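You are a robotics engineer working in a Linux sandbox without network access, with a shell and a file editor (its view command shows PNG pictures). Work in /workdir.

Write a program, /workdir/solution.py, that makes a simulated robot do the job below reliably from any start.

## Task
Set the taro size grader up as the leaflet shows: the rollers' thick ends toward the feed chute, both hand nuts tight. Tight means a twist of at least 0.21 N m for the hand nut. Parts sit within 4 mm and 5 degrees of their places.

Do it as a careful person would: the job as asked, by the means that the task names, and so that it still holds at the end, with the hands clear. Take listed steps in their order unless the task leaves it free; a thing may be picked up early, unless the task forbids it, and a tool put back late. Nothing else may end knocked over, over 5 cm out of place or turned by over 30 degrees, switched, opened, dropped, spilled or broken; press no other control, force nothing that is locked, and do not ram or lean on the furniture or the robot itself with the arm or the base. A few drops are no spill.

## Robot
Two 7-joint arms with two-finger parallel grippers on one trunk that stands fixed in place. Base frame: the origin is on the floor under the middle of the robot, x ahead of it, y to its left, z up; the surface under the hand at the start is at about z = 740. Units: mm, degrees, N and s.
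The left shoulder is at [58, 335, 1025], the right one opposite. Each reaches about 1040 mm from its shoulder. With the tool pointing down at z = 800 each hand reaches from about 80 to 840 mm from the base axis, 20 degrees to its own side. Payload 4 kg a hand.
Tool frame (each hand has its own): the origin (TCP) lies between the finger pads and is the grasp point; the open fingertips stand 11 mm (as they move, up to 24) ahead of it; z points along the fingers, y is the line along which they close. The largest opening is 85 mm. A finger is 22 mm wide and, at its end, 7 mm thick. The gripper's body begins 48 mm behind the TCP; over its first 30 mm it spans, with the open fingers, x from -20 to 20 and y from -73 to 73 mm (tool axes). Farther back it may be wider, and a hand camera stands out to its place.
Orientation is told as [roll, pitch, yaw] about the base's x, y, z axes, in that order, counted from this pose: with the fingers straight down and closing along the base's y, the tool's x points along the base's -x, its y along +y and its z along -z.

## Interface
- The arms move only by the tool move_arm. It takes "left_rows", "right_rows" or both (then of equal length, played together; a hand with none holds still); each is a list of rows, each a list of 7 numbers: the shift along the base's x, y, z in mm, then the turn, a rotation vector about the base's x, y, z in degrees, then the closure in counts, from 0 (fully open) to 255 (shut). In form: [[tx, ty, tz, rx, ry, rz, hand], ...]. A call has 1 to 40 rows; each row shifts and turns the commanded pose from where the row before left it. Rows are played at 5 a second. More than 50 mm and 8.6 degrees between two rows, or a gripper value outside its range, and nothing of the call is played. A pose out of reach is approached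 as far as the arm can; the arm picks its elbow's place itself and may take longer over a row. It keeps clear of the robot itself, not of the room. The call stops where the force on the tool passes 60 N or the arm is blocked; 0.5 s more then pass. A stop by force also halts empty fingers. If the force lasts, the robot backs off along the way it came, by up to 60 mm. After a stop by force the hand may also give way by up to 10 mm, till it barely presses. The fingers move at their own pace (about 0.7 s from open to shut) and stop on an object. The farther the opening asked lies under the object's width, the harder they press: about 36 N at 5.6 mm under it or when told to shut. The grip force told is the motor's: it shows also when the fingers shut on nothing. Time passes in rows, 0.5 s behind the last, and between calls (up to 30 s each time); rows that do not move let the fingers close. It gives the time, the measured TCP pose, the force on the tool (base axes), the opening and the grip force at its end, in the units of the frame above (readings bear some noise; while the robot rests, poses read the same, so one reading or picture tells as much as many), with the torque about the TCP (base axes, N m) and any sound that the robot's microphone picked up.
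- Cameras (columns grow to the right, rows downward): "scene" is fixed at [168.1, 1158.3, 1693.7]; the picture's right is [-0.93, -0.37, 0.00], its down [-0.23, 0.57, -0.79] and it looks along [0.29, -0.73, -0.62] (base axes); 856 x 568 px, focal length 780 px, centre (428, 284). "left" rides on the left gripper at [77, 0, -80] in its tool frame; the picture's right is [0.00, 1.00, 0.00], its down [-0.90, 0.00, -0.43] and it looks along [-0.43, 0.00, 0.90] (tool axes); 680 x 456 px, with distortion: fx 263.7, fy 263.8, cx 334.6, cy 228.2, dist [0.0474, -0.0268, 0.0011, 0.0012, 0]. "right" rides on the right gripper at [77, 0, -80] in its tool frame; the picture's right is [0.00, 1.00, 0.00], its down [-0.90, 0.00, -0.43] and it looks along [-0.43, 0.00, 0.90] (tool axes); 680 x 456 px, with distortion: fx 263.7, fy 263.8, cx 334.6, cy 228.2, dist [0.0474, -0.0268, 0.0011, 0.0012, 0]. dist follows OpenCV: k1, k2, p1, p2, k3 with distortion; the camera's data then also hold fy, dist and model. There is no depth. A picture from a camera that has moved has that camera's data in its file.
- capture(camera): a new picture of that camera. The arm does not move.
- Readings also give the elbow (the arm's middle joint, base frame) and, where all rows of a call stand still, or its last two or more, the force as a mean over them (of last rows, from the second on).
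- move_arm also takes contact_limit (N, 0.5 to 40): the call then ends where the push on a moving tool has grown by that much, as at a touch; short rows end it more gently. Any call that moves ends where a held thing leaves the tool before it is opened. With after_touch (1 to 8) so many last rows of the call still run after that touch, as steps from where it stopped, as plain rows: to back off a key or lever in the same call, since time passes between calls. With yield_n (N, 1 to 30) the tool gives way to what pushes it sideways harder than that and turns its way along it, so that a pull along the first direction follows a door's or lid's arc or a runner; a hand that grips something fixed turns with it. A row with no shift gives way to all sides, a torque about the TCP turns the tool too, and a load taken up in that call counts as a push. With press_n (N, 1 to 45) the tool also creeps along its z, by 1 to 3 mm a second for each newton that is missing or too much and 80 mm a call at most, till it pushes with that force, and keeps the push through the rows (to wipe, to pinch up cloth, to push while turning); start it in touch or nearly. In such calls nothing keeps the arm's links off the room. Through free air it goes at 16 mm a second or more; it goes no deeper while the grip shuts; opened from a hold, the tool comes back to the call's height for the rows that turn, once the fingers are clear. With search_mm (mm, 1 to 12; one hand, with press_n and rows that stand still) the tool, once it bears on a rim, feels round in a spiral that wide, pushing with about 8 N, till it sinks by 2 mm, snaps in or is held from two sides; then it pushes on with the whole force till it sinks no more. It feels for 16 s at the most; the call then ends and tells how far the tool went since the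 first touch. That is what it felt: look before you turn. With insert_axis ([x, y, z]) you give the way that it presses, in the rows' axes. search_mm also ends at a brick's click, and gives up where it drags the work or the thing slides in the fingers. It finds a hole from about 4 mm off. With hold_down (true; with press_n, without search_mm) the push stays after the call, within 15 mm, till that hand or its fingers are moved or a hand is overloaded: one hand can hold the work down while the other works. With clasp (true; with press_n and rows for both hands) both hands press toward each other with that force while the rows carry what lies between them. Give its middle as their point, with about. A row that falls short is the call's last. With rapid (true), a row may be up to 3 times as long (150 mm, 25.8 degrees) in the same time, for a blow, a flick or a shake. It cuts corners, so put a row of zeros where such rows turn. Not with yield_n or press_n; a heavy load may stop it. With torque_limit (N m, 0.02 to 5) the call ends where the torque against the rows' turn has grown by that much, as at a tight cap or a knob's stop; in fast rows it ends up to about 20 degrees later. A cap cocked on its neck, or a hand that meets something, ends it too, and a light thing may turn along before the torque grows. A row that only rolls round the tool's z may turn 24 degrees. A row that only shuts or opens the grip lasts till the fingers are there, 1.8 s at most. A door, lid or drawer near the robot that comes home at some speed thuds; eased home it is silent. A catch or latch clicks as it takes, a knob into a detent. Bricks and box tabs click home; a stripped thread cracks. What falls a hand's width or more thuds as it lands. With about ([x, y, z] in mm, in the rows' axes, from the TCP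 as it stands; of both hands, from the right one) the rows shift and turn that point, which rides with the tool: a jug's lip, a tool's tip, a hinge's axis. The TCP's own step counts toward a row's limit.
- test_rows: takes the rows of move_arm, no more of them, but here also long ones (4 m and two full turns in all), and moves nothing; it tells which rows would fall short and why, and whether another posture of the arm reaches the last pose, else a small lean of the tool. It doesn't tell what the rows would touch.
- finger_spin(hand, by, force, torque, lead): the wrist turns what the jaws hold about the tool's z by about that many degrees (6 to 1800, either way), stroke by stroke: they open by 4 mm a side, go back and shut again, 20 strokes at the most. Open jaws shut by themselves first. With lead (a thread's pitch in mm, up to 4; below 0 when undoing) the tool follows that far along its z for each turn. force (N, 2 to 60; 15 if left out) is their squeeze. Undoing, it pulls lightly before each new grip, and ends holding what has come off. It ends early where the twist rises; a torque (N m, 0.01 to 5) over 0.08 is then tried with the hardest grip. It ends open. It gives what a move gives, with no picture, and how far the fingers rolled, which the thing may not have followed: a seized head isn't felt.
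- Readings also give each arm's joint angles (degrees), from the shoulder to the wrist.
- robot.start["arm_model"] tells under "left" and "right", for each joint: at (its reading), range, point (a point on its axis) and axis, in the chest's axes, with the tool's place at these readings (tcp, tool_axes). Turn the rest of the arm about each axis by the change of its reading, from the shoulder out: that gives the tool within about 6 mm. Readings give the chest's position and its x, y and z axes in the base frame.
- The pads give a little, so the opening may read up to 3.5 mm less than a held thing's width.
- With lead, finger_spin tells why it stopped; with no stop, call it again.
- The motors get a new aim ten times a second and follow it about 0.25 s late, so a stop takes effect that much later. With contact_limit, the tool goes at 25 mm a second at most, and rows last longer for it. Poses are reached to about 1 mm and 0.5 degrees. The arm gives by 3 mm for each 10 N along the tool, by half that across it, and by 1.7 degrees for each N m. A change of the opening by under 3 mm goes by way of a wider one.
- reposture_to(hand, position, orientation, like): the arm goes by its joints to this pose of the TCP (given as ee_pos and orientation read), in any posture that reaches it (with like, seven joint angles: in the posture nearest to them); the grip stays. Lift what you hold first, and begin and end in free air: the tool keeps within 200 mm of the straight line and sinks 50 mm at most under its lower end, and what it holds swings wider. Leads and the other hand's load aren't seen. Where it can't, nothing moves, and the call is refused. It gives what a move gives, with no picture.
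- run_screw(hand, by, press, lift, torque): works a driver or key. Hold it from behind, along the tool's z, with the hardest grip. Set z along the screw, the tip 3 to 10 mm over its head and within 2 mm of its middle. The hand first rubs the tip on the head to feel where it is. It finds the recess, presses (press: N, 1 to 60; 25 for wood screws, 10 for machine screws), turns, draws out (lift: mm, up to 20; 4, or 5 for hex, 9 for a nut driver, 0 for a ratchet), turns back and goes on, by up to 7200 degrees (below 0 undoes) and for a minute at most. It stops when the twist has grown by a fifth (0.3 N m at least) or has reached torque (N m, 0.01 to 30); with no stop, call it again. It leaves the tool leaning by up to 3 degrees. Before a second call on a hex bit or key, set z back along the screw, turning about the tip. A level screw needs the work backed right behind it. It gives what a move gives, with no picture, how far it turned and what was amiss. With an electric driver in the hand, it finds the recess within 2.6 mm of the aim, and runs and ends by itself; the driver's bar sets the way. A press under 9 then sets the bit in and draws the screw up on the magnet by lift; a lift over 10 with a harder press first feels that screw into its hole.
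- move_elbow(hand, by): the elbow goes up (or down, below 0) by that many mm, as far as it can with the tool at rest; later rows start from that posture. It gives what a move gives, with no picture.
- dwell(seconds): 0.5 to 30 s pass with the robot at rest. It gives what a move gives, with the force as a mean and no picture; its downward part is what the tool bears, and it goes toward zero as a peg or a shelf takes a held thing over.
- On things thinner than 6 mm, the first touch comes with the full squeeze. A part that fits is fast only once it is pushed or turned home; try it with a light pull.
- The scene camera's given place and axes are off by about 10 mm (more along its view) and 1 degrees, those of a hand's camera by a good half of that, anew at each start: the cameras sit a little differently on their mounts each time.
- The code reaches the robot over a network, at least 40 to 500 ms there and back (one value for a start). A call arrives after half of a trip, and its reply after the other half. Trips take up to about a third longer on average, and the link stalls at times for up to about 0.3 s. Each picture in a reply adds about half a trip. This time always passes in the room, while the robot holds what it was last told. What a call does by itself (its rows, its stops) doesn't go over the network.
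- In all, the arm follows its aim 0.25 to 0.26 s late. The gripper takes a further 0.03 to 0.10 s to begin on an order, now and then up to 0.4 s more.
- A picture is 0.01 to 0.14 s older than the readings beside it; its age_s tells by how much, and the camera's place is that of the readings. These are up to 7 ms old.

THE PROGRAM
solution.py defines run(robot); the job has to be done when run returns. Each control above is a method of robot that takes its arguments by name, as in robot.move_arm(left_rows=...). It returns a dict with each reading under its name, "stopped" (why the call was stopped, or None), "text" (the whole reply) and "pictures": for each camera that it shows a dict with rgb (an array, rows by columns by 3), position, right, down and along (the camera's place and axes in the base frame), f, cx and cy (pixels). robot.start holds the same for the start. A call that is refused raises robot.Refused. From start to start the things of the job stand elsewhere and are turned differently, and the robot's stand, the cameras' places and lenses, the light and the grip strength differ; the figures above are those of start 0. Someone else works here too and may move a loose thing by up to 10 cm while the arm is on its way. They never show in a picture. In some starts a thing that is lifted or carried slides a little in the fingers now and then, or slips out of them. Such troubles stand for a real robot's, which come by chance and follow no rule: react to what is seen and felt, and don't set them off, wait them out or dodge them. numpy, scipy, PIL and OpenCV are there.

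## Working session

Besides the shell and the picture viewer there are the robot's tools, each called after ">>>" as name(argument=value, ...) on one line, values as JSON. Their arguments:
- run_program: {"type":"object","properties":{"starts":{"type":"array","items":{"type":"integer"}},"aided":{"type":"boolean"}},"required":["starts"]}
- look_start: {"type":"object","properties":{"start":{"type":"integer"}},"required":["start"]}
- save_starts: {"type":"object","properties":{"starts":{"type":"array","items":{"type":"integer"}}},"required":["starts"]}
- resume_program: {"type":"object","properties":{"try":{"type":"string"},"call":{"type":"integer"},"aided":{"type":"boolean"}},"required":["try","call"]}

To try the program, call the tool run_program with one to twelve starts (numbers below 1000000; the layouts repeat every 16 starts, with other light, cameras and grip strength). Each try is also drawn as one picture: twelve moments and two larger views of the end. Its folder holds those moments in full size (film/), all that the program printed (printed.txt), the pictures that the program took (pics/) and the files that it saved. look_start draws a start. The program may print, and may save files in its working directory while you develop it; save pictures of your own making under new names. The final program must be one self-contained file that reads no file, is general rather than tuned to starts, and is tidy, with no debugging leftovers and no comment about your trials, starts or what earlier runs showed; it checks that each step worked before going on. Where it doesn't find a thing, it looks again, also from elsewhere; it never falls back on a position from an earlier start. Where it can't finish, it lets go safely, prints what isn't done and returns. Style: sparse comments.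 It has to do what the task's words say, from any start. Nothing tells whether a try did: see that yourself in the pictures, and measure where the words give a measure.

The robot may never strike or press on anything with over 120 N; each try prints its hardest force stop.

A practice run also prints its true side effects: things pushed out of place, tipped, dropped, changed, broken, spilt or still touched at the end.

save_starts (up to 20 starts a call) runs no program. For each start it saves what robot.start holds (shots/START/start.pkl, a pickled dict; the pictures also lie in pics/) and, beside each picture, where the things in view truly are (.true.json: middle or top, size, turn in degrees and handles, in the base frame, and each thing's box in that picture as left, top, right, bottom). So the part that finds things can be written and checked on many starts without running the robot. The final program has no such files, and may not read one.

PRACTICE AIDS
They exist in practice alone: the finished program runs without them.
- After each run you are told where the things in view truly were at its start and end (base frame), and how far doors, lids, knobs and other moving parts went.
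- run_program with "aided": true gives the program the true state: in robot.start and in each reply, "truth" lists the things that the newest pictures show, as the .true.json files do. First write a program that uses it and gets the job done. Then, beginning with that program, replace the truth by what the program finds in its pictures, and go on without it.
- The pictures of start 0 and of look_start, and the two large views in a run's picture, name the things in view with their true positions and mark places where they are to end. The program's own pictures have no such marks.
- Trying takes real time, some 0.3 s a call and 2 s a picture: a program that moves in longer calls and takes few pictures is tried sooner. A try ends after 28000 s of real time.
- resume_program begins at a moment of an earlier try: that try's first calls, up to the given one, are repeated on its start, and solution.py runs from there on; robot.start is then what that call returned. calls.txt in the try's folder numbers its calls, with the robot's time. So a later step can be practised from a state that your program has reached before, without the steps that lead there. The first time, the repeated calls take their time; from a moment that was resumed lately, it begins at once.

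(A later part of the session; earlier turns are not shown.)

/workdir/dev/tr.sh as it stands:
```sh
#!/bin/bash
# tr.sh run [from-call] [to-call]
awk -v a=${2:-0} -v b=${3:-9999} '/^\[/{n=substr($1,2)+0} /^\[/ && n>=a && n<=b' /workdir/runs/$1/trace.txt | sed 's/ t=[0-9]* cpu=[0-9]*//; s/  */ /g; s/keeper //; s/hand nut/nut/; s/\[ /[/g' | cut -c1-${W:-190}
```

```bash
cd /workdir && W=330 dev/tr.sh 011_start4 28 | cut -c1-330
```

```text
[55] grader [694.7 24.3 740. -0. -0. 0.02] [array([3.28, -0.87, 0.44, 0.29, 0.39, -0.22, 0. ]), array([2.08, -4.67, -9.42, -0.16, 0.6 , -0.11, 0. ])] [(array([695.21, 23.59, 740. , -0. , -0. , 0.05]), np.float64(0.7848321111539946)), (array([694.18, 25.01, 740. , 0. , -0. , -0.02]), np.float64(0.8430261212419912))]
[55] rate red cup [547.96 -280.5 740. 0. -0. -82.48] m 0.83 w 0.79 c 0.98 n 966 delta [-1.19 0.38 0. -0. -0. -1.77]
[55] rate orange cup [764.91 -421.77 740. -0. -0. 69.17] m 0.77 w 0.82 c 0.99 n 952 delta [2.92 3.23 0. -0. 0. 1.04]
[55] rate yellow cup [375.87 -325.21 740. 0. -0. -73.49] m 0.82 w 0.75 c 0.99 n 950 delta [-0.94 2.43 -0. 0. -0. 0.41]
[55] rate green cup [691.53 -261.47 740. -0. -0. 32.67] m 0.79 w 0.72 c 0.84 n 968 delta [1.05 1.99 0. -0. -0. -1.4 ]
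[55] rate green cup [691.29 -261.95 740. -0. -0. 151.5 ] m 0.23 w 0.17 c 0.47 n 907 delta [1.73 -0.58 0. -0. -0. 27.43]
[55] rate roller [542.09 75.01 770.5 -0. -0. 3.34] m 0.83 w 0.76 c 0.93 n 1100 delta [0.25 -3.26 -0. -0. -0. 0.69]
[55] rate roller [541.87 75.43 770.5 -0. -0. 3.38] m 0.82 w 0.76 c 0.93 n 1150 delta [0.05 17.16 -0. -0. -0. 0.72]
[55] rate roller [541.38 86.96 770.5 -0. -0. 3.33] m 0.55 w 0.15 c 0.87 n 1101 delta [0.1 -11.3 0. -0. -0. 0.67]
[55] rate roller [469.62 71.41 770.5 -0. -0. 3.3 ] m 0.89 w 0.82 c 0.91 n 1109 delta [-0.1 -0.82 0. -0. -0. 0.65]
[55] rate feed chute [637.79 378.82 740. 0. -0. -30.69] m 0.71 w 0.71 c 0.68 n 936 delta [4.02 -0.31 0. 0. 0. 2.62]
[55] rate feed chute [639.59 375.16 740. -0. -0. 59.63] m 0.42 w 0.35 c 0.65 n 956 delta [-2.38 -7.54 -0. 0. 0. 2.94]
[55] rate feed chute [637.98 378.62 740. -0. -0. 148.85] m 0.54 w 0.48 c 0.61 n 951 delta [-4.29 0.37 0. -0. -0. 2.16]
[55] rate feed chute [629.5 382.39 740. 0. -0. -121.19] m 0.36 w 0.21 c 0.54 n 1007 delta [1.88 -4.87 0. -0. 0. 2.12]
[55] rate bar [684.02 506.78 740. 0. -0. -172.45] m 0.94 w 0.89 c 0.83 n 910 delta [-1.74 -2.29 0. -0. 0. 0.66]
[55] rate bar [459.57 439.17 740. 0. -0. -136.43] m 0.95 w 0.86 c 0.90 n 951 delta [0.13 -1.37 0. 0. 0. 1.65]
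[55] rate nut [471.47 339.87 740. 0. -0. -139.9 ] m 0.96 w 0.93 c 0.87 n 300 delta [-1.8 0.79 -0. 0. -0. -2.15]
[55] rate nut [397.92 210.65 740. 0. -0. -135.3 ] m 0.91 w 0.85 c 0.88 n 302 delta [-2.71 1.88 0. 0. 0. 2.45]
[55] PLAN bar left seat (614,497,765 y-172 l0,0) -> (624,203,891 y-179 l0,0) 34
[62] rate bar [684.41 506.14 740. -0. -0. 7.55] m 0.88 w 0.80 c 0.68 n 157 delta [0.31 -0.68 0. 0. -0. 0. ]
[65] at grasp [-0.11 -0.25 -0.38 0.2 0.1 -0.05]
[66] closed 18.1 [0.2 0.7 -0.1] [-0.11 -0.25 -0.38 0.2 0.1 -0.05]
[67] lifted 18.1 [-0.2 0.9 -0.2] [-0.02, 0.02, 0.01]
[69] fast bar [-0.02 -0.45 -0.17 -0.02 0.09 -0.15] m 0.76 w 0.80 n 110
[69] local grader [0.54 -0.85 -0.02] prior [0.41 -0.71 0. ] 0.7770700636942676 471
[78] over [0.03 0.42 -0.86] [-0.02 0.11 0.38] [0. 0.2 0.5]
[80] down [-0.67 0.22 -0.36] [0.08 0.01 0.38] [0. 0.1 3.1] [0.01, 0.06, -0.01]
[81] opened 24.9 [-0.5 0.4 0.4]
[85] rate bar [693.88 202.27 864.26 0.48 -0.07 -0.24] m 0.85 w 0.72 c 0.49 n 399 delta [-1.3 -0.19 -1.02 0.48 -0.07 -0.27]
[85] RESULT bar True [-1.3 -0.19 -1.02 0.48 -0.07 -0.27]
[85] PLAN bar left seat (516,493,767 y-136 l-15,16) -> (615,-154,893 y0 l0,-22) 34
[87] rate bar [458.8 439.03 740. 0. -0. -136.52] m 0.93 w 0.56 c 0.91 n 239 delta [0.65 -0.43 -0. 0. 0. -0.09]
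[90] at grasp [-0.22 0.51 0.17 0.04 0.1 0.35]
[93] closed 17.6 [0.8 0.2 0.4] [-0.19 0.44 0.05 -0.15 0.1 -0.11]
[94] lifted 17.6 [-0.1 -0.3 -0.6] [0.02, 0.0, -0.01]
[98] fast bar [0.14 -0.04 0.04 0.03 0.01 -0.16] m 0.97 w 0.94 n 159
[98] local grader [0.48 -0.12 0.11] prior [0.63 -0.71 0. ] 0.6804511278195489 532
[100] over [0.16 0.1 -0.37] [0.12 -0.19 0.13] [0.4 -0.5 -0.5]
[102] down [0.16 0.3 -0.07] [0.12 -0.19 0.13] [-0.2 0.4 2.1] [0.03, 0.05, -0.01]
[103] opened 24.8 [-0.2 -0.2 -1. ]
[107] rate bar [695.39 -155.27 865.2 0.74 0.22 -0.35] m 0.73 w 0.47 c 0.55 n 444 delta [0.16 -0.45 -0.21 0.74 0.22 -0.41]
[107] RESULT bar True [0.16 -0.45 -0.21 0.74 0.22 -0.41]
[107] PLAN nut left seat (471,339,771 y85 l0,0) -> (624,203,906 y-179 l0,0) 47
[110] rate nut [470.82 339.45 740. 0. -0. -103.18] m 0.85 w 0.83 c 0.90 n 98 delta [0.47 -0.61 0. -0. -0. -8.28]
[114] at grasp [0.13 -0.93 0.69 -0.3 0.1 0.12]
[116] closed 30.9 [-0.2 -0.5 0.2] [0.24 -0.44 0.59 -0.3 0.1 0.12]
[117] lifted 30.9 [0.3 0.2 0.3] [0.01, 0.0, -0.01]
[120] fast nut [-0.19 -0.09 0.1 -0.01 0.02 -0. ] m 0.92 w 0.96 n 62
[120] local grader [0.5 -1.09 -0.04] prior [0.41 -0.76 0. ] 0.7713717693836978 503
[121] over [-0.22 0.13 -0.51] [0.29 0.28 -0.08] [0.5 -1.3 0.2]
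[122] down [-0.02 0.23 7.89] [0.19 0.28 -0.08] [0.1 -0.3 2.5] [0.07, 0.02, 0.01]
[124] * finger_spin {'hand': 'left', 'by': 720, 'force': 15, 'torque': 0.3, 'lead': 1.25} fingers rolled: 720.0 | strokes: 5
[124] spin [-0.92 0.61 5.39] 44.3 [0.9 -0.7 -0.3] 31.19999999999999
[126] * finger_spin {'hand': 'left', 'by': 720, 'force': 15, 'torque': 0.3, 'lead': 1.25} fingers rolled: 720.0 | strokes: 5
[126] spin [-2.14 1.05 4.84] 44.3 [-0.2 0.9 -0.7] 31.80000000000001
[128] * finger_spin {'hand': 'left', 'by': 720, 'force': 15, 'torque': 0.3, 'lead': 1.25} fingers rolled: 720.0 | strokes: 5
[128] spin [-0.8 0.39 2.21] 44.3 [-0.1 0.6 -0.3] 31.69999999999999
[130] * finger_spin {'hand': 'left', 'by': 720, 'force': 15, 'torque': 0.3, 'lead': 1.25} fingers rolled: 11.0 | strokes: 2 | stopped: the twist at the wrist rose to the torque asked for
[130] spin [-0.52 0.38 2.58] 44.3 [0.3 -0.2 -0.1] 169.0
[132] opened 44.3 [-0.4 0.3 -0.1]
[137] rate nut [624.34 202.98 874.48 1.02 0.89 1.74] m 0.91 w 0.82 c 0.94 n 198 delta [-0.81 0.78 -0.78 1.02 0.89 1.72]
[137] RESULT nut True [-0.81 0.78 -0.78 1.02 0.89 1.72]
[137] PLAN nut right seat (397,210,771 y149 l0,0) -> (624,-154,906 y-179 l0,0) 47
[146] rate nut [397.05 212.04 740. 0. -0. -20.56] m 0.87 w 0.77 c 0.95 n 98 delta [-1.46 0.76 0. 0. 0. 9.73]
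[150] at grasp [-0.35 0.47 -0.13 -0.2 0. -0.16]
[152] closed 30.7 [-0.5 1.2 -0.6] [-0.29 0.34 -0.33 -0.2 0. -0.16]
[153] lifted 30.7 [-0.3 0.4 -0.2] [-0.01, 0.02, 0.0]
[156] fast nut [-0.32 0.03 0.27 -0.01 0.05 -0. ] m 0.91 w 0.97 n 64
[156] local grader [-0.34 1.26 -0.11] prior [-0.63 0.76 -0. ] 0.7220708446866485 367
[158] over [-0.23 0.3 0.45] [0.29 -0.15 -0. ] [0.2 -0.5 0.2]
[159] down [-0.53 -0.4 7.15] [0.09 -0.15 -0. ] [-3.5 -3.5 3.7] [0.0, 0.03, -0.01]
[161] * finger_spin {'hand': 'right', 'by': 720, 'force': 15, 'torque': 0.3, 'lead': 1.25} fingers rolled: 720.0 | strokes: 6
[161] spin [-0.28 -1.77 4.89] 46.4 [1. -0.3 0. ] 160.0
[163] * finger_spin {'hand': 'right', 'by': 720, 'force': 15, 'torque': 0.3, 'lead': 1.25} fingers rolled: 720.0 | strokes: 6
[163] spin [-0.54 -1.24 4.38] 46.0 [0.6 0.2 0.1] 161.1
[165] * finger_spin {'hand': 'right', 'by': 720, 'force': 15, 'torque': 0.3, 'lead': 1.25} fingers rolled: 720.0 | strokes: 6
[165] spin [-1.1 -0.61 2.34] 45.4 [-0.1 0.1 0. ] 161.8
[167] * finger_spin {'hand': 'right', 'by': 720, 'force': 15, 'torque': 0.3, 'lead': 1.25} fingers rolled: 1.0 | strokes: 2 | stopped: the twist at the wrist rose to the torque asked for
[167] spin [-1.01 -0.93 2.28] 44.5 [0.1 0.7 -1. ] 156.0
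[169] opened 44.5 [0.5 -0.4 0.6]
[174] rate nut [623.84 -154.22 874.52 0.08 1. 1.11] m 0.88 w 0.81 c 0.93 n 200 delta [-0.57 -0.76 -0.68 0.08 1. 1.11]
[174] RESULT nut True [-0.57 -0.76 -0.68 0.08 1. 1.11]
[174] PLAN feed chute left seat (595,386,793 y-120 l0,0) -> (653,257,930 y-89 l0,0) 23
[179] rate feed chute [637.68 379.45 740. 0. -0. -30.2 ] m 0.97 w 0.96 c 0.76 n 372 delta [-0.41 0.49 0. -0. -0. 0.49]
[182] at grasp [-0.18 0.02 1. 0. -0. -0. ]
[183] closed 3.4 [0. 0.1 0.2] [-0.18 0.02 1. 0. -0. -0. ]
[184] lifted 3.4 [-0.2 0. -0.1] [-0.02, 0.03, 0.04]
[186] fast feed chute [-0.38 0.27 -0.65 -0.2 0.48 0.2 ] m 0.83 w 0.78 n 307
[186] local grader [0.58 -0.62 -0.03] prior [0.36 -0.71 0. ] 0.8269230769230769 260
[188] over [-0.35 -0.49 -0.81] [0.18 -0. 0.04] [0.5 0. -0.5]
[190] down [-0.15 -0.09 1.49] [0.18 -0. 0.04] [0.2 -0.1 0.9] [-0.08, 0.01, -0.01]
[191] opened 9.8 [0.7 -0.4 0. ]
[195] rate feed chute [697.6 270.74 875.53 -0.77 -2.2 0.04] m 0.67 w 0.45 c 0.59 n 658 delta [2.39 -1.24 -1.44 -0.77 -2.19 0. ]
[195] RESULT feed chute True [2.39 -1.24 -1.44 -0.77 -2.19 0. ]
```

```bash
cd /workdir && W=260 dev/tr.sh 011_start0 105 | cut -c1-260; echo ------; W=260 dev/tr.sh 011_start6 85; echo -----; W=260 dev/tr.sh 011_start8 105
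```

```text
[105] down [0.13 0.28 -0.19] [-0.09 0.09 -0.1 ] [0.6 0.1 1.9] [-0.01, -0.02, 0.03]
[106] opened 24.9 [0.1 0.4 0.6]
[110] rate bar [693.55 -152.47 866.15 3.82 0.02 0.18] m 0.85 w 0.63 c 0.55 n 482 delta [-0.04 0.84 0.85 3.82 0.02 0.07]
[110] RESULT bar False [-0.04 0.84 0.85 3.82 0.02 0.07]
[110] PLAN bar right seat (623,-154,891 y-179 l3,0) -> (623,-153,891 y-179 l0,0) 34
[116] rate bar [694.96 -153.17 868.05 3.52 -0.59 0.06] m 0.87 w 0.64 c 0.21 n 149 delta [1.4 -0.58 1.94 -0.3 -0.61 -0.1 ]
[116] rate bar [673.95 -153.13 868.2 3.89 0.17 0.06] m 0.80 w 0.43 c 0.23 n 175 delta [-1.6 -0.47 2.08 0.07 0.14 -0.12]
[116] rate bar [712.97 -153.08 868.08 3.89 0.33 0.13] m 0.76 w 0.27 c 0.17 n 135 delta [1.42 -0.54 1.98 0.07 0.3 -0.05]
[120] at grasp [-1.04 -0.39 -0.85 0.08 0.1 -0.26]
[124] closed 17.9 [0.4 -0.4 0.3] [0.16 -0.35 -0.24 -0.32 -0.08 0.15]
[125] lifted 17.9 [-0.1 -0.1 0.8] [0.02, 0.01, -0.06]
[127] fast bar [0.08 0.13 -0.14 -0. 0. 0.07] m 0.69 w 0.62 n 108
[127] local grader [0.17 0.31 0.01] prior [-0.03 -0.04 -0. ] 0.8866396761133604 247
[132] over [-0.32 -0.02 0.47] [0.1 0.07 0.08] [-0.3 0.2 -0.9]
[134] down [-0.12 -0.52 2.47] [0.1 0.47 -0.02] [2.8 1. 0.6] [0.04, -0.2, 0.03]
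[135] opened 24.9 [0. 0.1 0.4]
[140] rate bar [693.05 -154.04 864.91 -1.73 0.15 -0.14] m 0.96 w 0.91 c 0.24 n 457 delta [-0.78 -0.6 -0.4 -1.73 0.15 -0.19]
[140] RESULT bar True [-0.78 -0.6 -0.4 -1.73 0.15 -0.19]
[140] PLAN nut left seat (354,126,771 y108 l0,0) -> (623,204,906 y-179 l0,0) 47
[145] rate nut [354.19 126.14 740. -0. -0. -70.29] m 0.98 w 0.94 c 0.92 n 100 delta [-0. -0.08 0. 0. 0. 1.25]
[148] at grasp [1.12 -0.07 0.21 -0.2 -0. 0.01]
[150] closed 29.3 [-0.3 0.5 0.8] [-0.14 -0.09 0.01 -0.2 -0. 0.01]
[151] lifted 29.3 [-0.1 -0.3 -0.1] [-0.03, -0.02, 0.03]
[153] fast nut [-0.18 -0.14 0.11 -0.01 0.03 0. ] m 0.97 w 0.98 n 60
[153] local grader [0.14 0.14 0.1 ] prior [-0.11 0.01 0. ] 0.8516260162601627 492
[162] over [0.02 0.35 0.14] [0.29 -0.23 0.08] [-0.6 0. 0.7]
[163] down [-0.08 0.35 7.34] [0.19 -0.23 0.08] [-0.9 0.2 2.5] [-0.02, -0.02, -0.01]
[165] * finger_spin {'hand': 'left', 'by': 720, 'force': 15, 'torque': 0.3, 'lead': 1.25} fingers rolled: 720.0 | strokes: 5
[165] spin [0.28 0.47 5.16] 44.4 [0.5 -0.1 -1. ] 31.80000000000001
[167] * finger_spin {'hand': 'left', 'by': 720, 'force': 15, 'torque': 0.3, 'lead': 1.25} fingers rolled: 720.0 | strokes: 5
[167] spin [0.05 0.8 2.28] 44.4 [-0.6 -0.4 0.1] 31.099999999999994
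[169] * finger_spin {'hand': 'left', 'by': 720, 'force': 15, 'torque': 0.3, 'lead': 1.25} fingers rolled: 720.0 | strokes: 5
[169] spin [-0.05 -0.22 0.83] 44.4 [0.1 0.1 0.9] 31.19999999999999
[171] * finger_spin {'hand': 'left', 'by': 720, 'force': 15, 'torque': 0.3, 'lead': 1.25} fingers rolled: 11.0 | strokes: 2 | stopped: the twist at the wrist rose to the torque asked for
[171] spin [0.02 0.17 1.1 ] 44.4 [-0.4 0.2 0.7] 173.8
[173] opened 44.4 [-0.1 -0.1 -0.8]
[178] rate nut [623.38 204.73 875.1 0.08 -0.65 -1.77] m 0.94 w 0.88 c 0.94 n 200 delta [0.15 0.44 -0.3 0.08 -0.65 -1.85]
[178] RESULT nut True [0.15 0.44 -0.3 0.08 -0.65 -1.85]
[178] PLAN nut right seat (404,19,771 y120 l0,0) -> (623,-153,906 y-179 l0,0) 47
[186] rate nut [404.37 20.49 740. -0. -0. -63.99] m 0.83 w 0.79 c 0.96 n 100 delta [-0.74 0.41 0. -0. -0. -4.53]
[188] at grasp [-0.59 -0.02 -0.94 -0.1 0. -0.09]
[190] closed 29.2 [-0.4 0.8 -0.3] [-0.46 -0.06 0.16 -0.1 0. -0.09]
[191] lifted 29.2 [1.1 -0.5 -0.8] [0.02, -0.02, 0.02]
[196] fast nut [-0.11 -0.03 0.08 -0. 0.02 0. ] m 0.95 w 0.98 n 59
[196] local grader [0.18 0.18 0.01] prior [-0.03 -0.01 -0. ] 0.8777777777777778 270
[205] over [0.45 0.64 0.08] [-0.31 0.17 0.46] [1.2 -1.1 0.4]
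[206] down [0.45 0.54 11.48] [-0.31 0.17 0.46] [-0.7 -0.1 2.2] [-0.01, 0.01, 0.0]
[208] * finger_spin {'hand': 'right', 'by': 720, 'force': 15, 'torque': 0.3, 'lead': 1.25} fingers rolled: 720.0 | strokes: 6
[208] spin [1.09 0.64 6.95] 44.6 [-0.4 -0.4 -0.6] 159.6
[210] * finger_spin {'hand': 'right', 'by': 720, 'force': 15, 'torque': 0.3, 'lead': 1.25} fingers rolled: 720.0 | strokes: 6
[210] spin [1.49 0.6 4.55] 44.6 [0.1 0.9 0.3] 160.5
[212] * finger_spin {'hand': 'right', 'by': 720, 'force': 15, 'torque': 0.3, 'lead': 1.25} fingers rolled: 720.0 | strokes: 6
[212] spin [0.71 0.66 2.43] 44.6 [-0.1 -0.3 0.4] 160.2
[214] * finger_spin {'hand': 'right', 'by': 720, 'force': 15, 'torque': 0.3, 'lead': 1.25} fingers rolled: 71.0 | strokes: 3 | stopped: the twist at the wrist rose to the torque asked for
[214] spin [0.48 0.74 2.06] 44.6 [-0.2 -0.1 0. ] 90.6
[216] opened 44.6 [0. 0.7 0.1]
[222] rate nut [624.12 -154.22 876.12 -1.25 -0.22 -5.88] m 0.91 w 0.87 c 0.92 n 196 delta [0.28 -0.54 0.81 -1.26 -0.22 -5.94]
[222] RESULT nut False [0.28 -0.54 0.81 -1.26 -0.22 -5.94]
[222] PLAN nut right seat (624,-153,907 y144 l-1,0) -> (623,-153,906 y-179 l0,0) 47
[225] rate nut [624.37 -154.17 877.03 -0.08 -0.73 -34.76] m 0.94 w 0.91 c 0.95 n 98 delta [0.19 0.17 0.9 1.09 0.15 1.11]
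[227] at grasp [0.17 -0.56 0.41 -0.04 0.09 0.24]
[229] closed 29.5 [0.5 -0.4 -0.3] [0.02 -0.09 0.11 0.06 0.09 -0.26]
[230] lifted 29.5 [13. 5.2 -24.6] [0.11, -0.2, -0.07]
[231] * move_arm {} stopped in row 6 (right hand): the held thing left the tool; the commanded pose is now the measured one
[231] SETBACK stopped in row 6 (right hand): the held thing left the tool; the commanded pose is now the measured one
[232] Traceback (most recent call last):
------
[87] fast bar [0.04 0.19 -0.22 0.02 0.19 0.02] m 0.99 w 0.97 n 159
[87] local grader [0.88 0.91 0.24] prior [0.09 0.46 0. ] 0.8229571984435797 514
[90] over [0.29 0.24 0.71] [-0.16 -0.01 0.09] [1.3 0.1 0. ]
[92] down [-0.41 0.44 -0.49] [-0.26 -0.01 0.09] [0.1 -0.3 1.3] [0.03, 0.01, 0.02]
[93] opened 24.9 [0.2 0. 0.3]
[97] * move_arm {} left hand out of reach, approached as far as the arm can: row 3 (row 3: joint 5, 7 at its end (1 is at the shoulder); short by 2.0 mm and 8.0 degrees)
[97] SETBACK the arm fell short
[98] Traceback (most recent call last):
-----
[107] rate bar [694.71 -153.14 865.04 1.82 0.08 -0.05] m 0.75 w 0.36 c 0.48 n 458 delta [0.18 0.41 -0.21 1.82 0.08 -0.13]
[107] RESULT bar True [0.18 0.41 -0.21 1.82 0.08 -0.13]
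[107] PLAN nut left seat (488,485,771 y117 l0,0) -> (624,204,906 y-179 l0,0) 47
[113] rate nut [488.03 485.57 740. -0. -0. -63.03] m 0.99 w 0.97 c 0.91 n 100 delta [0.07 -0.39 0. -0. -0. -0.63]
[116] at grasp [0.03 -0.36 -0.26 -0.1 -0. 0.17]
[117] closed 28.8 [0.7 -0.1 -1.2] [0.03 -0.36 -0.26 -0.1 -0. 0.17]
[118] lifted 28.8 [0.1 0.8 -0.5] [0.0, 0.06, 0.04]
[121] fast nut [-0.23 -0.08 0.15 -0.01 0.03 -0. ] m 0.93 w 0.98 n 59
[121] local grader [0.39 0.31 -0.1 ] prior [0.61 0.23 0. ] 0.7961595273264401 677
[125] over [0.07 -0.15 -0.58] [-0.31 0.47 -0.11] [0.7 0. 0. ]
[126] down [-0.23 0.25 7.12] [-0.31 0.47 -0.11] [0.6 -0.2 2.1] [-0.07, 0.03, 0.0]
[128] * finger_spin {'hand': 'left', 'by': 720, 'force': 15, 'torque': 0.3, 'lead': 1.25} fingers rolled: 720.0 | strokes: 5
[128] spin [-0.11 0.02 4.55] 44.1 [-0.1 0.5 -0.3] 30.900000000000006
[130] * finger_spin {'hand': 'left', 'by': 720, 'force': 15, 'torque': 0.3, 'lead': 1.25} fingers rolled: 720.0 | strokes: 5
[130] spin [0.73 -0.15 2.4 ] 44.1 [0.9 0.6 -0.2] 31.400000000000006
[132] * finger_spin {'hand': 'left', 'by': 720, 'force': 15, 'torque': 0.3, 'lead': 1.25} fingers rolled: 720.0 | strokes: 5
[132] spin [0.24 -0.05 -0.18] 44.1 [-0.4 -0.6 -0.5] 31.80000000000001
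[134] * finger_spin {'hand': 'left', 'by': 720, 'force': 15, 'torque': 0.3, 'lead': 1.25} fingers rolled: 11.0 | strokes: 2 | stopped: the twist at the wrist rose to the torque asked for
[134] spin [-0.07 0.02 0.28] 44.1 [-0.5 0.6 -0.2] 175.2
[136] opened 44.1 [0.2 -0.2 -0.2]
[141] rate nut [625.14 204.66 874.84 -0.15 -0.73 -0.41] m 0.91 w 0.83 c 0.95 n 200 delta [0.61 0.05 -0.36 -0.15 -0.73 -0.5 ]
[141] RESULT nut True [0.61 0.05 -0.36 -0.15 -0.73 -0.5 ]
[141] PLAN nut right seat (396,103,771 y175 l0,0) -> (624,-153,906 y-179 l0,0) 47
[148] rate nut [396.56 102.95 740. -0. -0. -5.04] m 0.87 w 0.81 c 0.96 n 98 delta [-0.28 -0.57 -0. -0. 0. -0.74]
[151] at grasp [-0. -0.54 -0.39 0. -0.2 0.06]
[152] closed 30.8 [-0.6 0.4 -0.7] [-0. -0.54 -0.39 0. -0.2 0.06]
[153] lifted 30.8 [0.3 -1. 0.1] [0.02, -0.01, -0.02]
[155] fast nut [-0.31 -0.01 0.17 -0. 0.04 0. ] m 0.88 w 0.96 n 59
[155] local grader [0.05 0.13 -0.04] prior [-0.53 -0.23 0. ] 0.7667844522968198 283
[157] over [-0.16 -0.24 0.86] [-0.1 0.26 -0.03] [0.2 -0.1 0.1]
[158] down [-0.26 -0.24 7.36] [-0.1 0.16 -0.03] [0.3 -0.6 2.2] [-0.01, 0.03, 0.02]
[160] * finger_spin {'hand': 'right', 'by': 720, 'force': 15, 'torque': 0.3, 'lead': 1.25} fingers rolled: 720.0 | strokes: 6
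[160] spin [-0.83 -0.41 5.43] 44.3 [1. 0.3 0.6] 160.5
[162] * finger_spin {'hand': 'right', 'by': 720, 'force': 15, 'torque': 0.3, 'lead': 1.25} fingers rolled: 720.0 | strokes: 6
[162] spin [0.09 -0.59 3.28] 44.3 [1. -0.4 0.6] 161.8
[164] * finger_spin {'hand': 'right', 'by': 720, 'force': 15, 'torque': 0.3, 'lead': 1.25} fingers rolled: 720.0 | strokes: 6
[164] spin [-0.16 -0.63 1.23] 44.3 [-0.5 -1.3 -0.1] 161.8
[166] * finger_spin {'hand': 'right', 'by': 720, 'force': 15, 'torque': 0.3, 'lead': 1.25} fingers rolled: 11.0 | strokes: 2 | stopped: the twist at the wrist rose to the torque asked for
[166] spin [-0.17 -0.31 1.64] 44.3 [-0.3 0.1 -0.5] 144.9
[168] opened 44.3 [0.3 0.8 0. ]
[174] rate nut [624.12 -153.97 874.87 -0.33 0.39 -1.87] m 0.90 w 0.76 c 0.96 n 198 delta [-0.59 -0.4 -0.39 -0.33 0.39 -1.93]
[174] RESULT nut True [-0.59 -0.4 -0.39 -0.33 0.39 -1.93]
[174] PLAN feed chute left seat (748,402,793 y-91 l7,0) -> (653,260,930 y90 l-7,0) 23
[179] rate feed chute [701.27 388.13 740. -0. 0. 175.82] m 0.53 w 0.48 c 0.66 n 343 delta [6.37 2.36 -0. 0. -0. -2.8 ]
[179] rate feed chute [700.54 389.04 740. -0. -0. -93.99] m 0.47 w 0.29 c 0.51 n 318 delta [1.47 -7.12 -0. -0. -0. -2.61]
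[179] rate feed chute [706.88 388.73 740. -0. -0. -7.5 ] m 0.46 w 0.32 c 0.54 n 353 delta [-0.78 -1.62 0. -0. 0. -6.11]
[179] rate feed chute [706. 389.52 740. -0. 0. 84.13] m 0.47 w 0.22 c 0.69 n 279 delta [-0.86 1.68 -0. 0. -0. -4.49]
[179] SETBACK it is not where it was
[180] PLAN feed chute left seat (743,400,793 y-94 l0,0) -> (653,258,930 y90 l0,0) 23
[182] rate feed chute [705.33 389.87 740. -0. 0. 175.9 ] m 0.94 w 0.86 c 0.73 n 288 delta [-3.93 -2.04 -0. -0. -0. 0.08]
[185] at grasp [0.05 -0.65 -0.4 0. 0.2 -0.1 ]
[186] closed 3.5 [-0.6 0.3 -1.1] [0.05 -0.65 -0.4 0. 0.2 -0.1 ]
[187] * move_arm {} stopped in row 8 (left hand): the held thing left the tool; the commanded pose is now the measured one
[187] SETBACK stopped in row 8 (left hand): the held thing left the tool; the commanded pose is now the measured one
[188] Traceback (most recent call last):
```

```bash
cd /workdir && ls runs/011_start0 runs/011_start0/film runs/011_start0/pics | head -80; cat runs/011_start0/printed.txt | tail -20; cat dev/lib.py
```

```text
runs/011_start0:
calls.txt
film
film.png
log.pkl
pics
printed.txt
solution.py
trace.txt

runs/011_start0/film:
00_0s.png
01_28s.png
02_44s.png
03_70s.png
04_128s.png
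05_168s.png
06_199s.png
07_260s.png
08_330s.png
09_525s.png
10_673s.png
11_835s.png

runs/011_start0/pics:
000_left.json
000_left.png
000_right.json
000_right.png
000_scene.json
000_scene.png
011_left.json
011_left.png
014_left.json
014_left.png
016_left.json
016_left.png
019_left.json
019_left.png
023_left.json
023_left.png
028_left.json
028_left.png
030_left.json
030_left.png
033_left.json
033_left.png
040_right.json
040_right.png
044_right.json
044_right.png
046_right.json
046_right.png
050_right.json
050_right.png
055_right.json
055_right.png
061_right.json
061_right.png
065_right.json
065_right.png
067_right.json
067_right.png
075_left.json
075_left.png
086_left.json
086_left.png
102_left.json
102_left.png
105_left.json
105_left.png
108_left.json
108_left.png
124_left.json
124_left.png
132_left.json
132_left.png
134_left.json
134_left.png
141_right.json
45 if arm.side < 0 else 100))
    ~~~~~^^^^^^^^^^^^^^^^^^^^^^^^^^^^^^^^^^^^^^^^^^^^^^^^^^^^^^^^^^^^^^^^^^^
  File "solution.py", line 1248, in check
    raise Setback(stopped)
<run_path>.Setback: stopped in row 6 (right hand): the held thing left the tool; the commanded pose is now the measured one

import pickle, glob, os
_src=''.join(open(f).read() for f in sorted(glob.glob('/workdir/src/[a-y]_*.py')))
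open('/tmp/_sol.py','w').write(_src)
exec(compile(_src,'/tmp/_sol.py','exec'))
def overlay(view,items,scale=2,blockers=(),crop=None):
    im=cv2.resize(np.clip(view.rgb*170,0,255).astype(np.uint8),None,fx=scale,fy=scale,interpolation=cv2.INTER_CUBIC)
    cl=cv2.resize(view.clear(),None,fx=scale,fy=scale); cs,_=cv2.findContours(cl,cv2.RETR_LIST,cv2.CHAIN_APPROX_NONE); cv2.drawContours(im,cs,-1,(0,90,255),1)
    U=[]
    for m,T in items:
        idx,uv,n,b=visible_edges(view,m,T,blockers)
        if not len(idx): continue
        off,st=find_edges(view,m.colour[idx],uv,n,b,2); U.append(uv)
        for p,o,s,bb in zip(uv,off,st,b):
            q=((p+.5)*scale-.5)*16
            cv2.circle(im,(int(q[0]),int(q[1])),14,((0,255,0) if bb else (0,255,255)) if abs(o)<1 and s>.02 else (255,0,255),-1,cv2.LINE_AA,4)
    if crop and U:
        U=np.vstack(U)*scale; c=(U.min(0)+U.max(0))/2
        im=cv2.getRectSubPix(im,crop,(float(int(c[0]))+.5,float(int(c[1]))+.5))
    elif crop: im=cv2.resize(im,crop)
    return im
def sheet(ims,cols,path='/tmp/a.png'):
    ims=list(ims)
    while len(ims)%cols: ims.append(np.zeros_like(ims[0]))
    cv2.imwrite(path,np.vstack([np.hstack(ims[i:i+cols]) for i in range(0,len(ims),cols)])[...,::-1])
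def load005():
    S=pickle.load(open('/workdir/runs/005_start0/shots.pkl','rb'))
    names=sorted(glob.glob('/workdir/runs/005_start0/pics/*_left.png'))[1:]+sorted(glob.glob('/workdir/runs/005_start0/pics/*_right.png'))[1:]
    M={h:np.zeros(7) for h in HANDS}
    return {int(n.split('/')[-1][:3]):View(s['pic'],M[s['hand']],s['w']) for n,s in zip(names,S)},M
def fit_dims(build,d,free,poses,views,blockers=(),iters=4,sig=2.0,spread=ON_TABLE,calibrate=False,reaches=(3,2,2)):
    """poses: list of pose, views: list of list"""
    d=dict(d)
    for it in range(iters):
        m=build(d); A=[];R=[];W=[]
        for k,(T,vs) in enumerate(zip(poses,views)):
            r=fit(m,T,vs,spread,reaches,blockers,calibrate=calibrate); poses[k]=r.pose
        ms=[]
        for key in free:
            m2=build({**d,key:d[key]+0.01})
            from scipy.spatial import cKDTree
            f=lambda q:np.c_[q.points,q.along,q.first,q.second]
            dist,j=cKDTree(f(m2)).query(f(m)); dp=(m2.points[j]-m.points)/0.01; dp[dist>0.03]=0
            ms.append(dp)
        for T,vs in zip(poses,views):
            for v in vs:
                idx,uv,n,b=visible_edges(v,m,T,blockers)
                if not len(idx): continue
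                off,st=find_edges(v,m.colour[idx],uv,n,b,2.5)
                A.append(np.array([((v.project(carry(T,m.points[idx]+0.01*dp[idx]))-uv)*n).sum(1)/0.01 for dp in ms]).T); R.append(off); W.append(ramp(st,.015,.15))
        A=np.vstack(A);R=np.concatenate(R);W=np.concatenate(W); x=np.zeros(len(free))
        for sc in (1.5,1,.6,.6):
            w=W/(1+((R-A@x)/sc)**2); H=A.T@(A*w[:,None])+np.eye(len(free))/sig**2; x=np.linalg.solve(H,A.T@(w*R))
        for key,dx in zip(free,x): d[key]=round(float(d[key]+dx),2)
        print(it,'match',round(r.match,3),'rms',np.sqrt((w*(R-A@x)**2).sum()/w.sum()).round(3),'maxstep',abs(x).max().round(2))
    print(d); return d

import json
from PIL import Image
def load_log(run):
    out=[]
    with open(run+'/log.pkl','rb') as f:
        while True:
            try: out.append(pickle.load(f))
            except (EOFError,pickle.UnpicklingError): break
    files=[p for p in sorted(glob.glob(run+'/pics/*.png'),key=lambda p:int(p.split('/')[-1].split('_')[0])) if not p.split('/')[-1].startswith('000_')]
    k=0
    for name,kw,r in out:
        for c,p in r.get('pictures',{}).items():
            if name=='start': p['file']=f'{run}/pics/000_{c}.png'
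            else: p['file']=files[k] if k<len(files) else None; k+=1
    return out
def with_rgb(p): return {**p,'rgb':np.array(Image.open(p['file']).convert('RGB'))}
def load_views(run,M=None):
    M=M or {h:np.zeros(7) for h in HANDS}; V={}; last=None
    for n,(name,kw,r) in enumerate(load_log(run)):
        if name!='capture': last=r
        elif kw['camera']!='scene':
            h=kw['camera']; v=View(with_rgb(r['pictures'][h]),M[h],last[h+'_grip_width']); v.hand=h; v.last=last; v.truth=r.get('truth'); V[n]=v
    return V,M
np.set_printoptions(precision=2,suppress=True,linewidth=180)
def survey(run):
    V,M=load_views(run); vs=list(V.values())
    T=find_grader([vs[2],vs[1]])
    r=fit(GRADER,T,vs[1:7]+vs[9:15],reaches=(10,6,4,2.5,2),calibrate=True)
    return V,M,r
def trace(*a): print(*a)
class FakeRobot:
    def __init__(s,run):
        s.log=load_log(run); s.n=0; s.start=s._get(0); s.last=s.start; s.Refused=RuntimeError
    def _get(s,n):
        r=dict(s.log[n][2]); r['pictures']={c:with_rgb(p) for c,p in r['pictures'].items()}; return r
    def __getattr__(s,name):
        def call(**kw):
            s.n+=1
            if s.n>=len(s.log): raise EOFError('end of log')
            assert s.log[s.n][0]==name,(s.n,name,s.log[s.n][0])
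            r=s._get(s.n)
            if name!='capture': s.last=r
            return r
        return call
import re
def run_state(run):
    """grader pose and mounts from a run's trace"""
    line=[l for l in open(run+'/trace.txt') if '] grader ' in l][0]
    g=[np.array(list(map(float,re.split('[ ,]+',x.strip())))) for x in re.findall(r'\[([-0-9., e]+)\]',line)]
    return twist(g[0]),dict(zip(HANDS,g[1:3]))
KINDS={'green grade cup':CUPS[3],'yellow grade cup':CUPS[2],'orange grade cup':CUPS[1],'red grade cup':CUPS[0],'stepped roller':ROLLER,'keeper bar':BAR,'hand nut':NUT,'feed chute':CHUTE}
def true_parts(truth):
    out=[]
    for t in truth:
        if t['name'] in KINDS:
            k=KINDS[t['name']]; T=at(*t['centre'],t['yaw']+90)@at(*-k.model.centre); out.append((k,T,t['tilt']))
    return out
```

View /workdir/runs/011_start9/film.png

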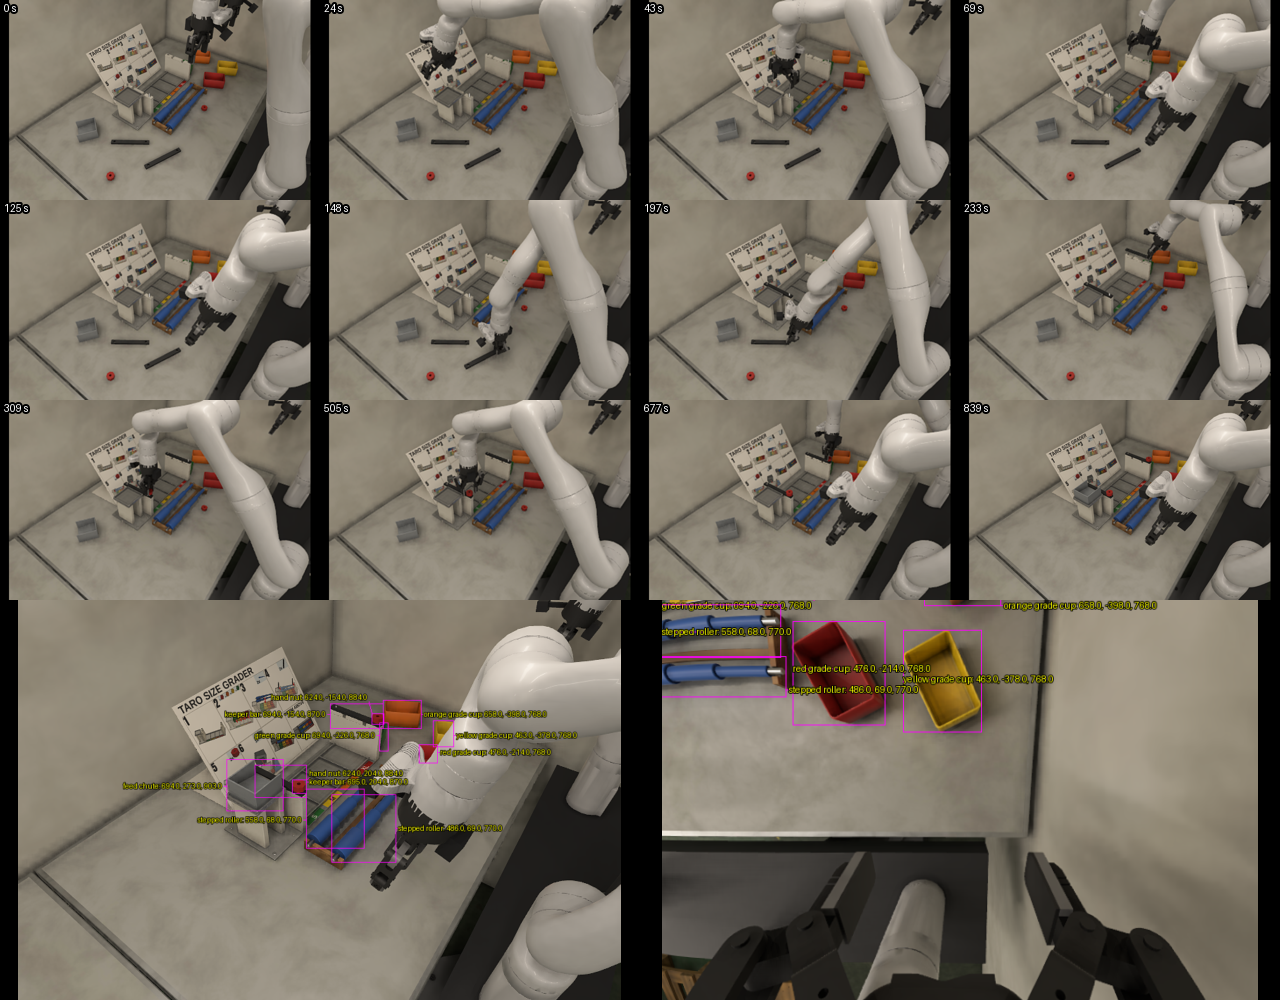

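```bash
cd /workdir && W=260 dev/tr.sh 011_start2 56 | grep -v "rate \|local grader\|at grasp\|lifted\|opened\|finger_spin" ; echo ------; W=260 dev/tr.sh 011_start9 56 | grep -v "rate \|local grader\|at grasp\|lifted\|opened\|finger_spin"
```

```text
[59] grader [694.6 25.33 740. -0. -0. 0.03] [array([2.7 , -6.81, -1.69, -0.41, -0.02, 0.15, -0. ]), array([2.59, -3.77, -11.68, -0.38, -0.03, 0.03, -0. ])] [(array([695.26, 25.1 , 740. , -0. , -0. , 0.07]), np.float64(0.7930902111324376)), (array([693.94, 25.5
[59] PLAN bar left seat (485,405,765 y-175 l0,0) -> (624,204,891 y-179 l0,0) 34
[72] closed 18.0 [0.3 0.8 -0.5] [0.2 -0.52 0.09 -0. -0.1 -0.11]
[76] fast bar [-0.09 -0.24 0.1 -0.01 0. -0.08] m 0.79 w 0.80 n 111
[82] over [0.13 0.03 -0.04] [-0.01 -0.1 0.14] [-0.5 0.1 -0.7]
[84] down [-0.27 0.23 -0.24] [-0.01 -0. 0.14] [0.3 0. 3.4] [-0.03, -0.01, 0.02]
[91] RESULT bar True [-0.09 0.08 0.43 -0.89 -0.01 -0.08]
[91] PLAN bar right seat (413,3,765 y-68 l0,0) -> (624,-153,891 y-179 l0,0) 34
[103] closed 18.1 [0.5 1.1 0. ] [0.08 0.15 0.28 0. 0. 0.01]
[107] fast bar [-0.11 -0.02 0.04 -0. 0.04 -0.03] m 0.71 w 0.65 n 115
[116] over [-0.36 0.23 -0.5 ] [-0.2 0.16 0.2 ] [-0.5 0.8 0.2]
[118] down [0.24 0.23 0. ] [-0.1 0.06 0.2 ] [0.3 0.3 2. ] [0.01, 0.02, 0.01]
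[125] RESULT bar True [-0.12 0.61 -0.35 3.11 0.2 0.05]
[125] PLAN nut left seat (568,338,771 y103 l0,0) -> (624,204,906 y-179 l0,0) 47
[139] closed 31.7 [-0.4 0.7 0.2] [-0.23 -0.44 -0.48 -0. 0.1 0.08]
[143] fast nut [-0.08 -0.07 0.08 -0. 0.01 0.01] m 0.93 w 0.97 n 67
[146] over [-0.15 -0.04 0.43] [-0.4 -0.21 -0.04] [0.6 0.1 -0.5]
[147] down [0.05 -0.04 7.73] [-0.4 -0.11 -0.04] [-0.7 -0.6 2.3] [0.01, 0.01, 0.01]
[149] spin [0.03 0.53 4.94] 47.4 [0.2 -0.9 -1.4] 155.6
[151] spin [-0.28 0.19 1.78] 47.4 [-0.3 -0.3 -0.1] 153.3
[153] spin [-0.35 1.09 0.36] 46.6 [-0.2 -0.3 0. ] 154.7
[162] RESULT nut True [-0.27 0.29 -0.28 0.26 -0.36 -0.45]
[162] PLAN nut left stage (433,425,771 y163 l0,0) -> (420,70,771 y149 l0,0) 47
[178] closed 31.2 [0. 0.4 -0.7] [0.25 -0.5 -0.26 0. 0.2 -0.04]
[182] fast nut [0.04 -0.27 0.21 -0.03 0.01 0. ] m 0.94 w 0.98 n 65
[185] over [0.4 0.26 -0.75] [-0.09 -0.03 -0.3 ] [-0.2 -0.7 0.4]
[187] down [0.6 -0.24 0.15] [-0.19 -0.03 -0.3 ] [-0.9 0.4 2.7] [0.0, -0.02, 0.0]
[190] RESULT nut False [-0.14 1.08 0. 0. -0. 2.23]
[190] PLAN nut right seat (421,69,771 y137 l0,0) -> (624,-153,906 y-179 l0,0) 47
[209] closed 29.8 [0. 1.1 2.7] [0.31 0.47 -0.08 0.1 -0.1 -0.05]
[214] fast nut [0.15 0.15 -0.11 0.02 -0.02 -0.01] m 0.98 w 0.99 n 60
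[223] over [-0.17 -0.64 0.29] [-0.18 0.02 -0.12] [-0.2 0.6 -0.3]
[224] down [-0.77 -0.04 7.39] [-0.08 0.02 -0.02] [0.8 -0.3 2.8] [0.05, 0.01, 0.0]
[226] spin [-0. -0.78 5.61] 44.5 [0.7 0.6 0.6] 160.6
[228] spin [-0.62 -0.73 4.13] 44.5 [0.2 -0.6 1.2] 162.2
[230] spin [0.05 -0.92 3.2 ] 44.5 [-0.1 -0.2 -0.2] 162.8
[232] spin [0.05 -0.67 3.19] 44.5 [-0.8 0.3 -0.4] 146.4
[240] RESULT nut True [-0.16 0. 0.16 -0.22 -0.76 -2.36]
[240] PLAN feed chute left seat (817,407,792 y-139 l14,-17) -> (653,253,929 y-89 l22,0) 23
[250] closed 3.5 [0. -0.1 0.7] [0.42 -0.02 -0.31 -0.02 0. -0.2 ]
[254] fast feed chute [-0.11 0. -0.1 -0.07 0.1 0.03] m 0.96 w 0.94 n 235
[256] over [0.04 -0.15 -0.19] [0.06 -0.07 -0.12] [-0.1 -0.1 -1.1]
[258] down [-0.06 -0.45 0.41] [0.06 -0.07 -0.12] [0.7 0.5 0.3] [-0.01, 0.06, -0.03]
[264] RESULT feed chute True [0.18 -0.02 0.27 0.39 0.02 0.25]
------
[63] closed 18.0 [-0.4 0.2 0.3] [-0.21 0.1 0.1 0.1 -0.3 0.03]
[66] fast bar [-0.06 -0.28 -0.12 -0.02 0.1 0.06] m 0.88 w 0.93 n 111
[73] over [0.25 -0.22 -0.25] [-0.02 0. -0.08] [-0.4 0.8 -0.5]
[75] down [0.85 -0.12 -0.25] [-0.12 0.2 -0.08] [0.5 0.5 0.8] [-0.01, 0.02, -0.03]
[80] RESULT bar True [0.8 0.08 -0.86 1.5 0.04 0.12]
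[80] PLAN bar left seat (525,345,767 y-144 l13,-18) -> (615,-154,893 y-179 l0,-22) 34
[90] closed 18.1 [0.2 0.3 0.1] [0.52 -0.42 -1.17 0.35 0.1 0.12]
[93] fast bar [-0.14 -0.43 0.04 -0.05 0.01 -0.03] m 0.89 w 0.93 n 143
[102] over [-0.29 0.16 0.02] [-0.23 0.09 0.19] [-0.1 -0.2 -1. ]
[104] down [-0.39 -0.14 -1.88] [-0.13 0.09 0.19] [0.8 -0.9 1.4] [-0.03, -0.04, 0.0]
[109] RESULT bar True [-0.07 -1.3 -0.69 -2.16 -0.3 -0.06]
[109] PLAN nut left seat (541,559,771 y-79 l0,0) -> (623,203,906 y-179 l0,0) 47
[115] closed 31.5 [0.4 0.2 0.8] [0.28 -0.1 0.1 -0.2 0. -0.19]
[118] fast nut [-0.02 -0.28 0.05 -0.02 -0. -0. ] m 0.95 w 0.98 n 65
[127] over [0.47 -0.51 -0.03] [0.28 0. -0.02] [-0.5 -0.5 -0.7]
[128] down [0.07 0.19 7.37] [0.18 0. -0.02] [0.4 0.8 2.4] [0.06, -0.03, -0.03]
[130] spin [-0.8 0.52 4.82] 47.3 [-0.6 0.3 0.4] 33.30000000000001
[132] spin [-0.3 -0.1 2.88] 47.3 [0. 0.1 -0.2] 32.400000000000006
[134] spin [-0.33 0.12 1.95] 47.3 [-1.1 -0.2 0.9] 31.80000000000001
[136] spin [-0.39 -0.07 2.31] 47.3 [0.4 0.9 -0.7] 158.5
[142] RESULT nut True [-0.24 0.26 -0.19 0.26 -0.1 1.61]
[142] PLAN nut right seat (419,8,771 y-111 l0,0) -> (624,-154,906 y-179 l0,0) 47
[151] closed 31.2 [-0.2 0.4 1.1] [-0.15 0.01 -0.17 0.2 -0.1 -0.27]
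[155] fast nut [-0.09 0.02 0.09 0.01 0.01 -0. ] m 0.97 w 0.98 n 64
[157] over [0.36 -0.05 -0.04] [0.01 -0.01 -0.09] [-0.7 0.6 0.3]
[158] down [-0.14 -0.65 7.76] [-0.09 -0.21 -0.09] [-3.2 -1.5 2.1] [0.02, 0.03, 0.01]
[160] spin [-2.43 0.08 4.94] 46.7 [0.3 -0.2 -0.1] 161.7
[162] spin [-2.23 0.41 2.99] 46.4 [-0.6 -0.1 0.4] 160.5
[164] spin [-2.54 0.15 1.17] 44.6 [1. 0. 0.5] 160.2
[166] spin [-2.53 0.41 1.07] 44.6 [-0.4 -0.2 -0.1] 133.0
[174] RESULT nut True [-0.25 -0.18 0.26 0.43 0.53 -0.98]
[174] PLAN feed chute left seat (813,434,792 y-124 l18,-12) -> (653,282,929 y90 l-22,0) 23
[182] closed 3.8 [0.6 -1. 0.5] [0.44 0.5 -0.4 0.07 0. 0.06]
[188] fast feed chute [-0.53 0.15 -0.17 0.03 0.22 0.02] m 0.95 w 0.92 n 182
[190] over [-0.05 -0.29 0.27] [-0.18 -0.03 0.09] [-0.5 -0.6 -1.2]
[192] down [0.15 -0.09 0.27] [-0.18 -0.13 0.09] [-0.8 0.5 2.7] [0.0, 0.04, 0.0]
[198] RESULT feed chute True [0.48 -0.21 -0.48 -0.05 -0.41 -0.31]
```

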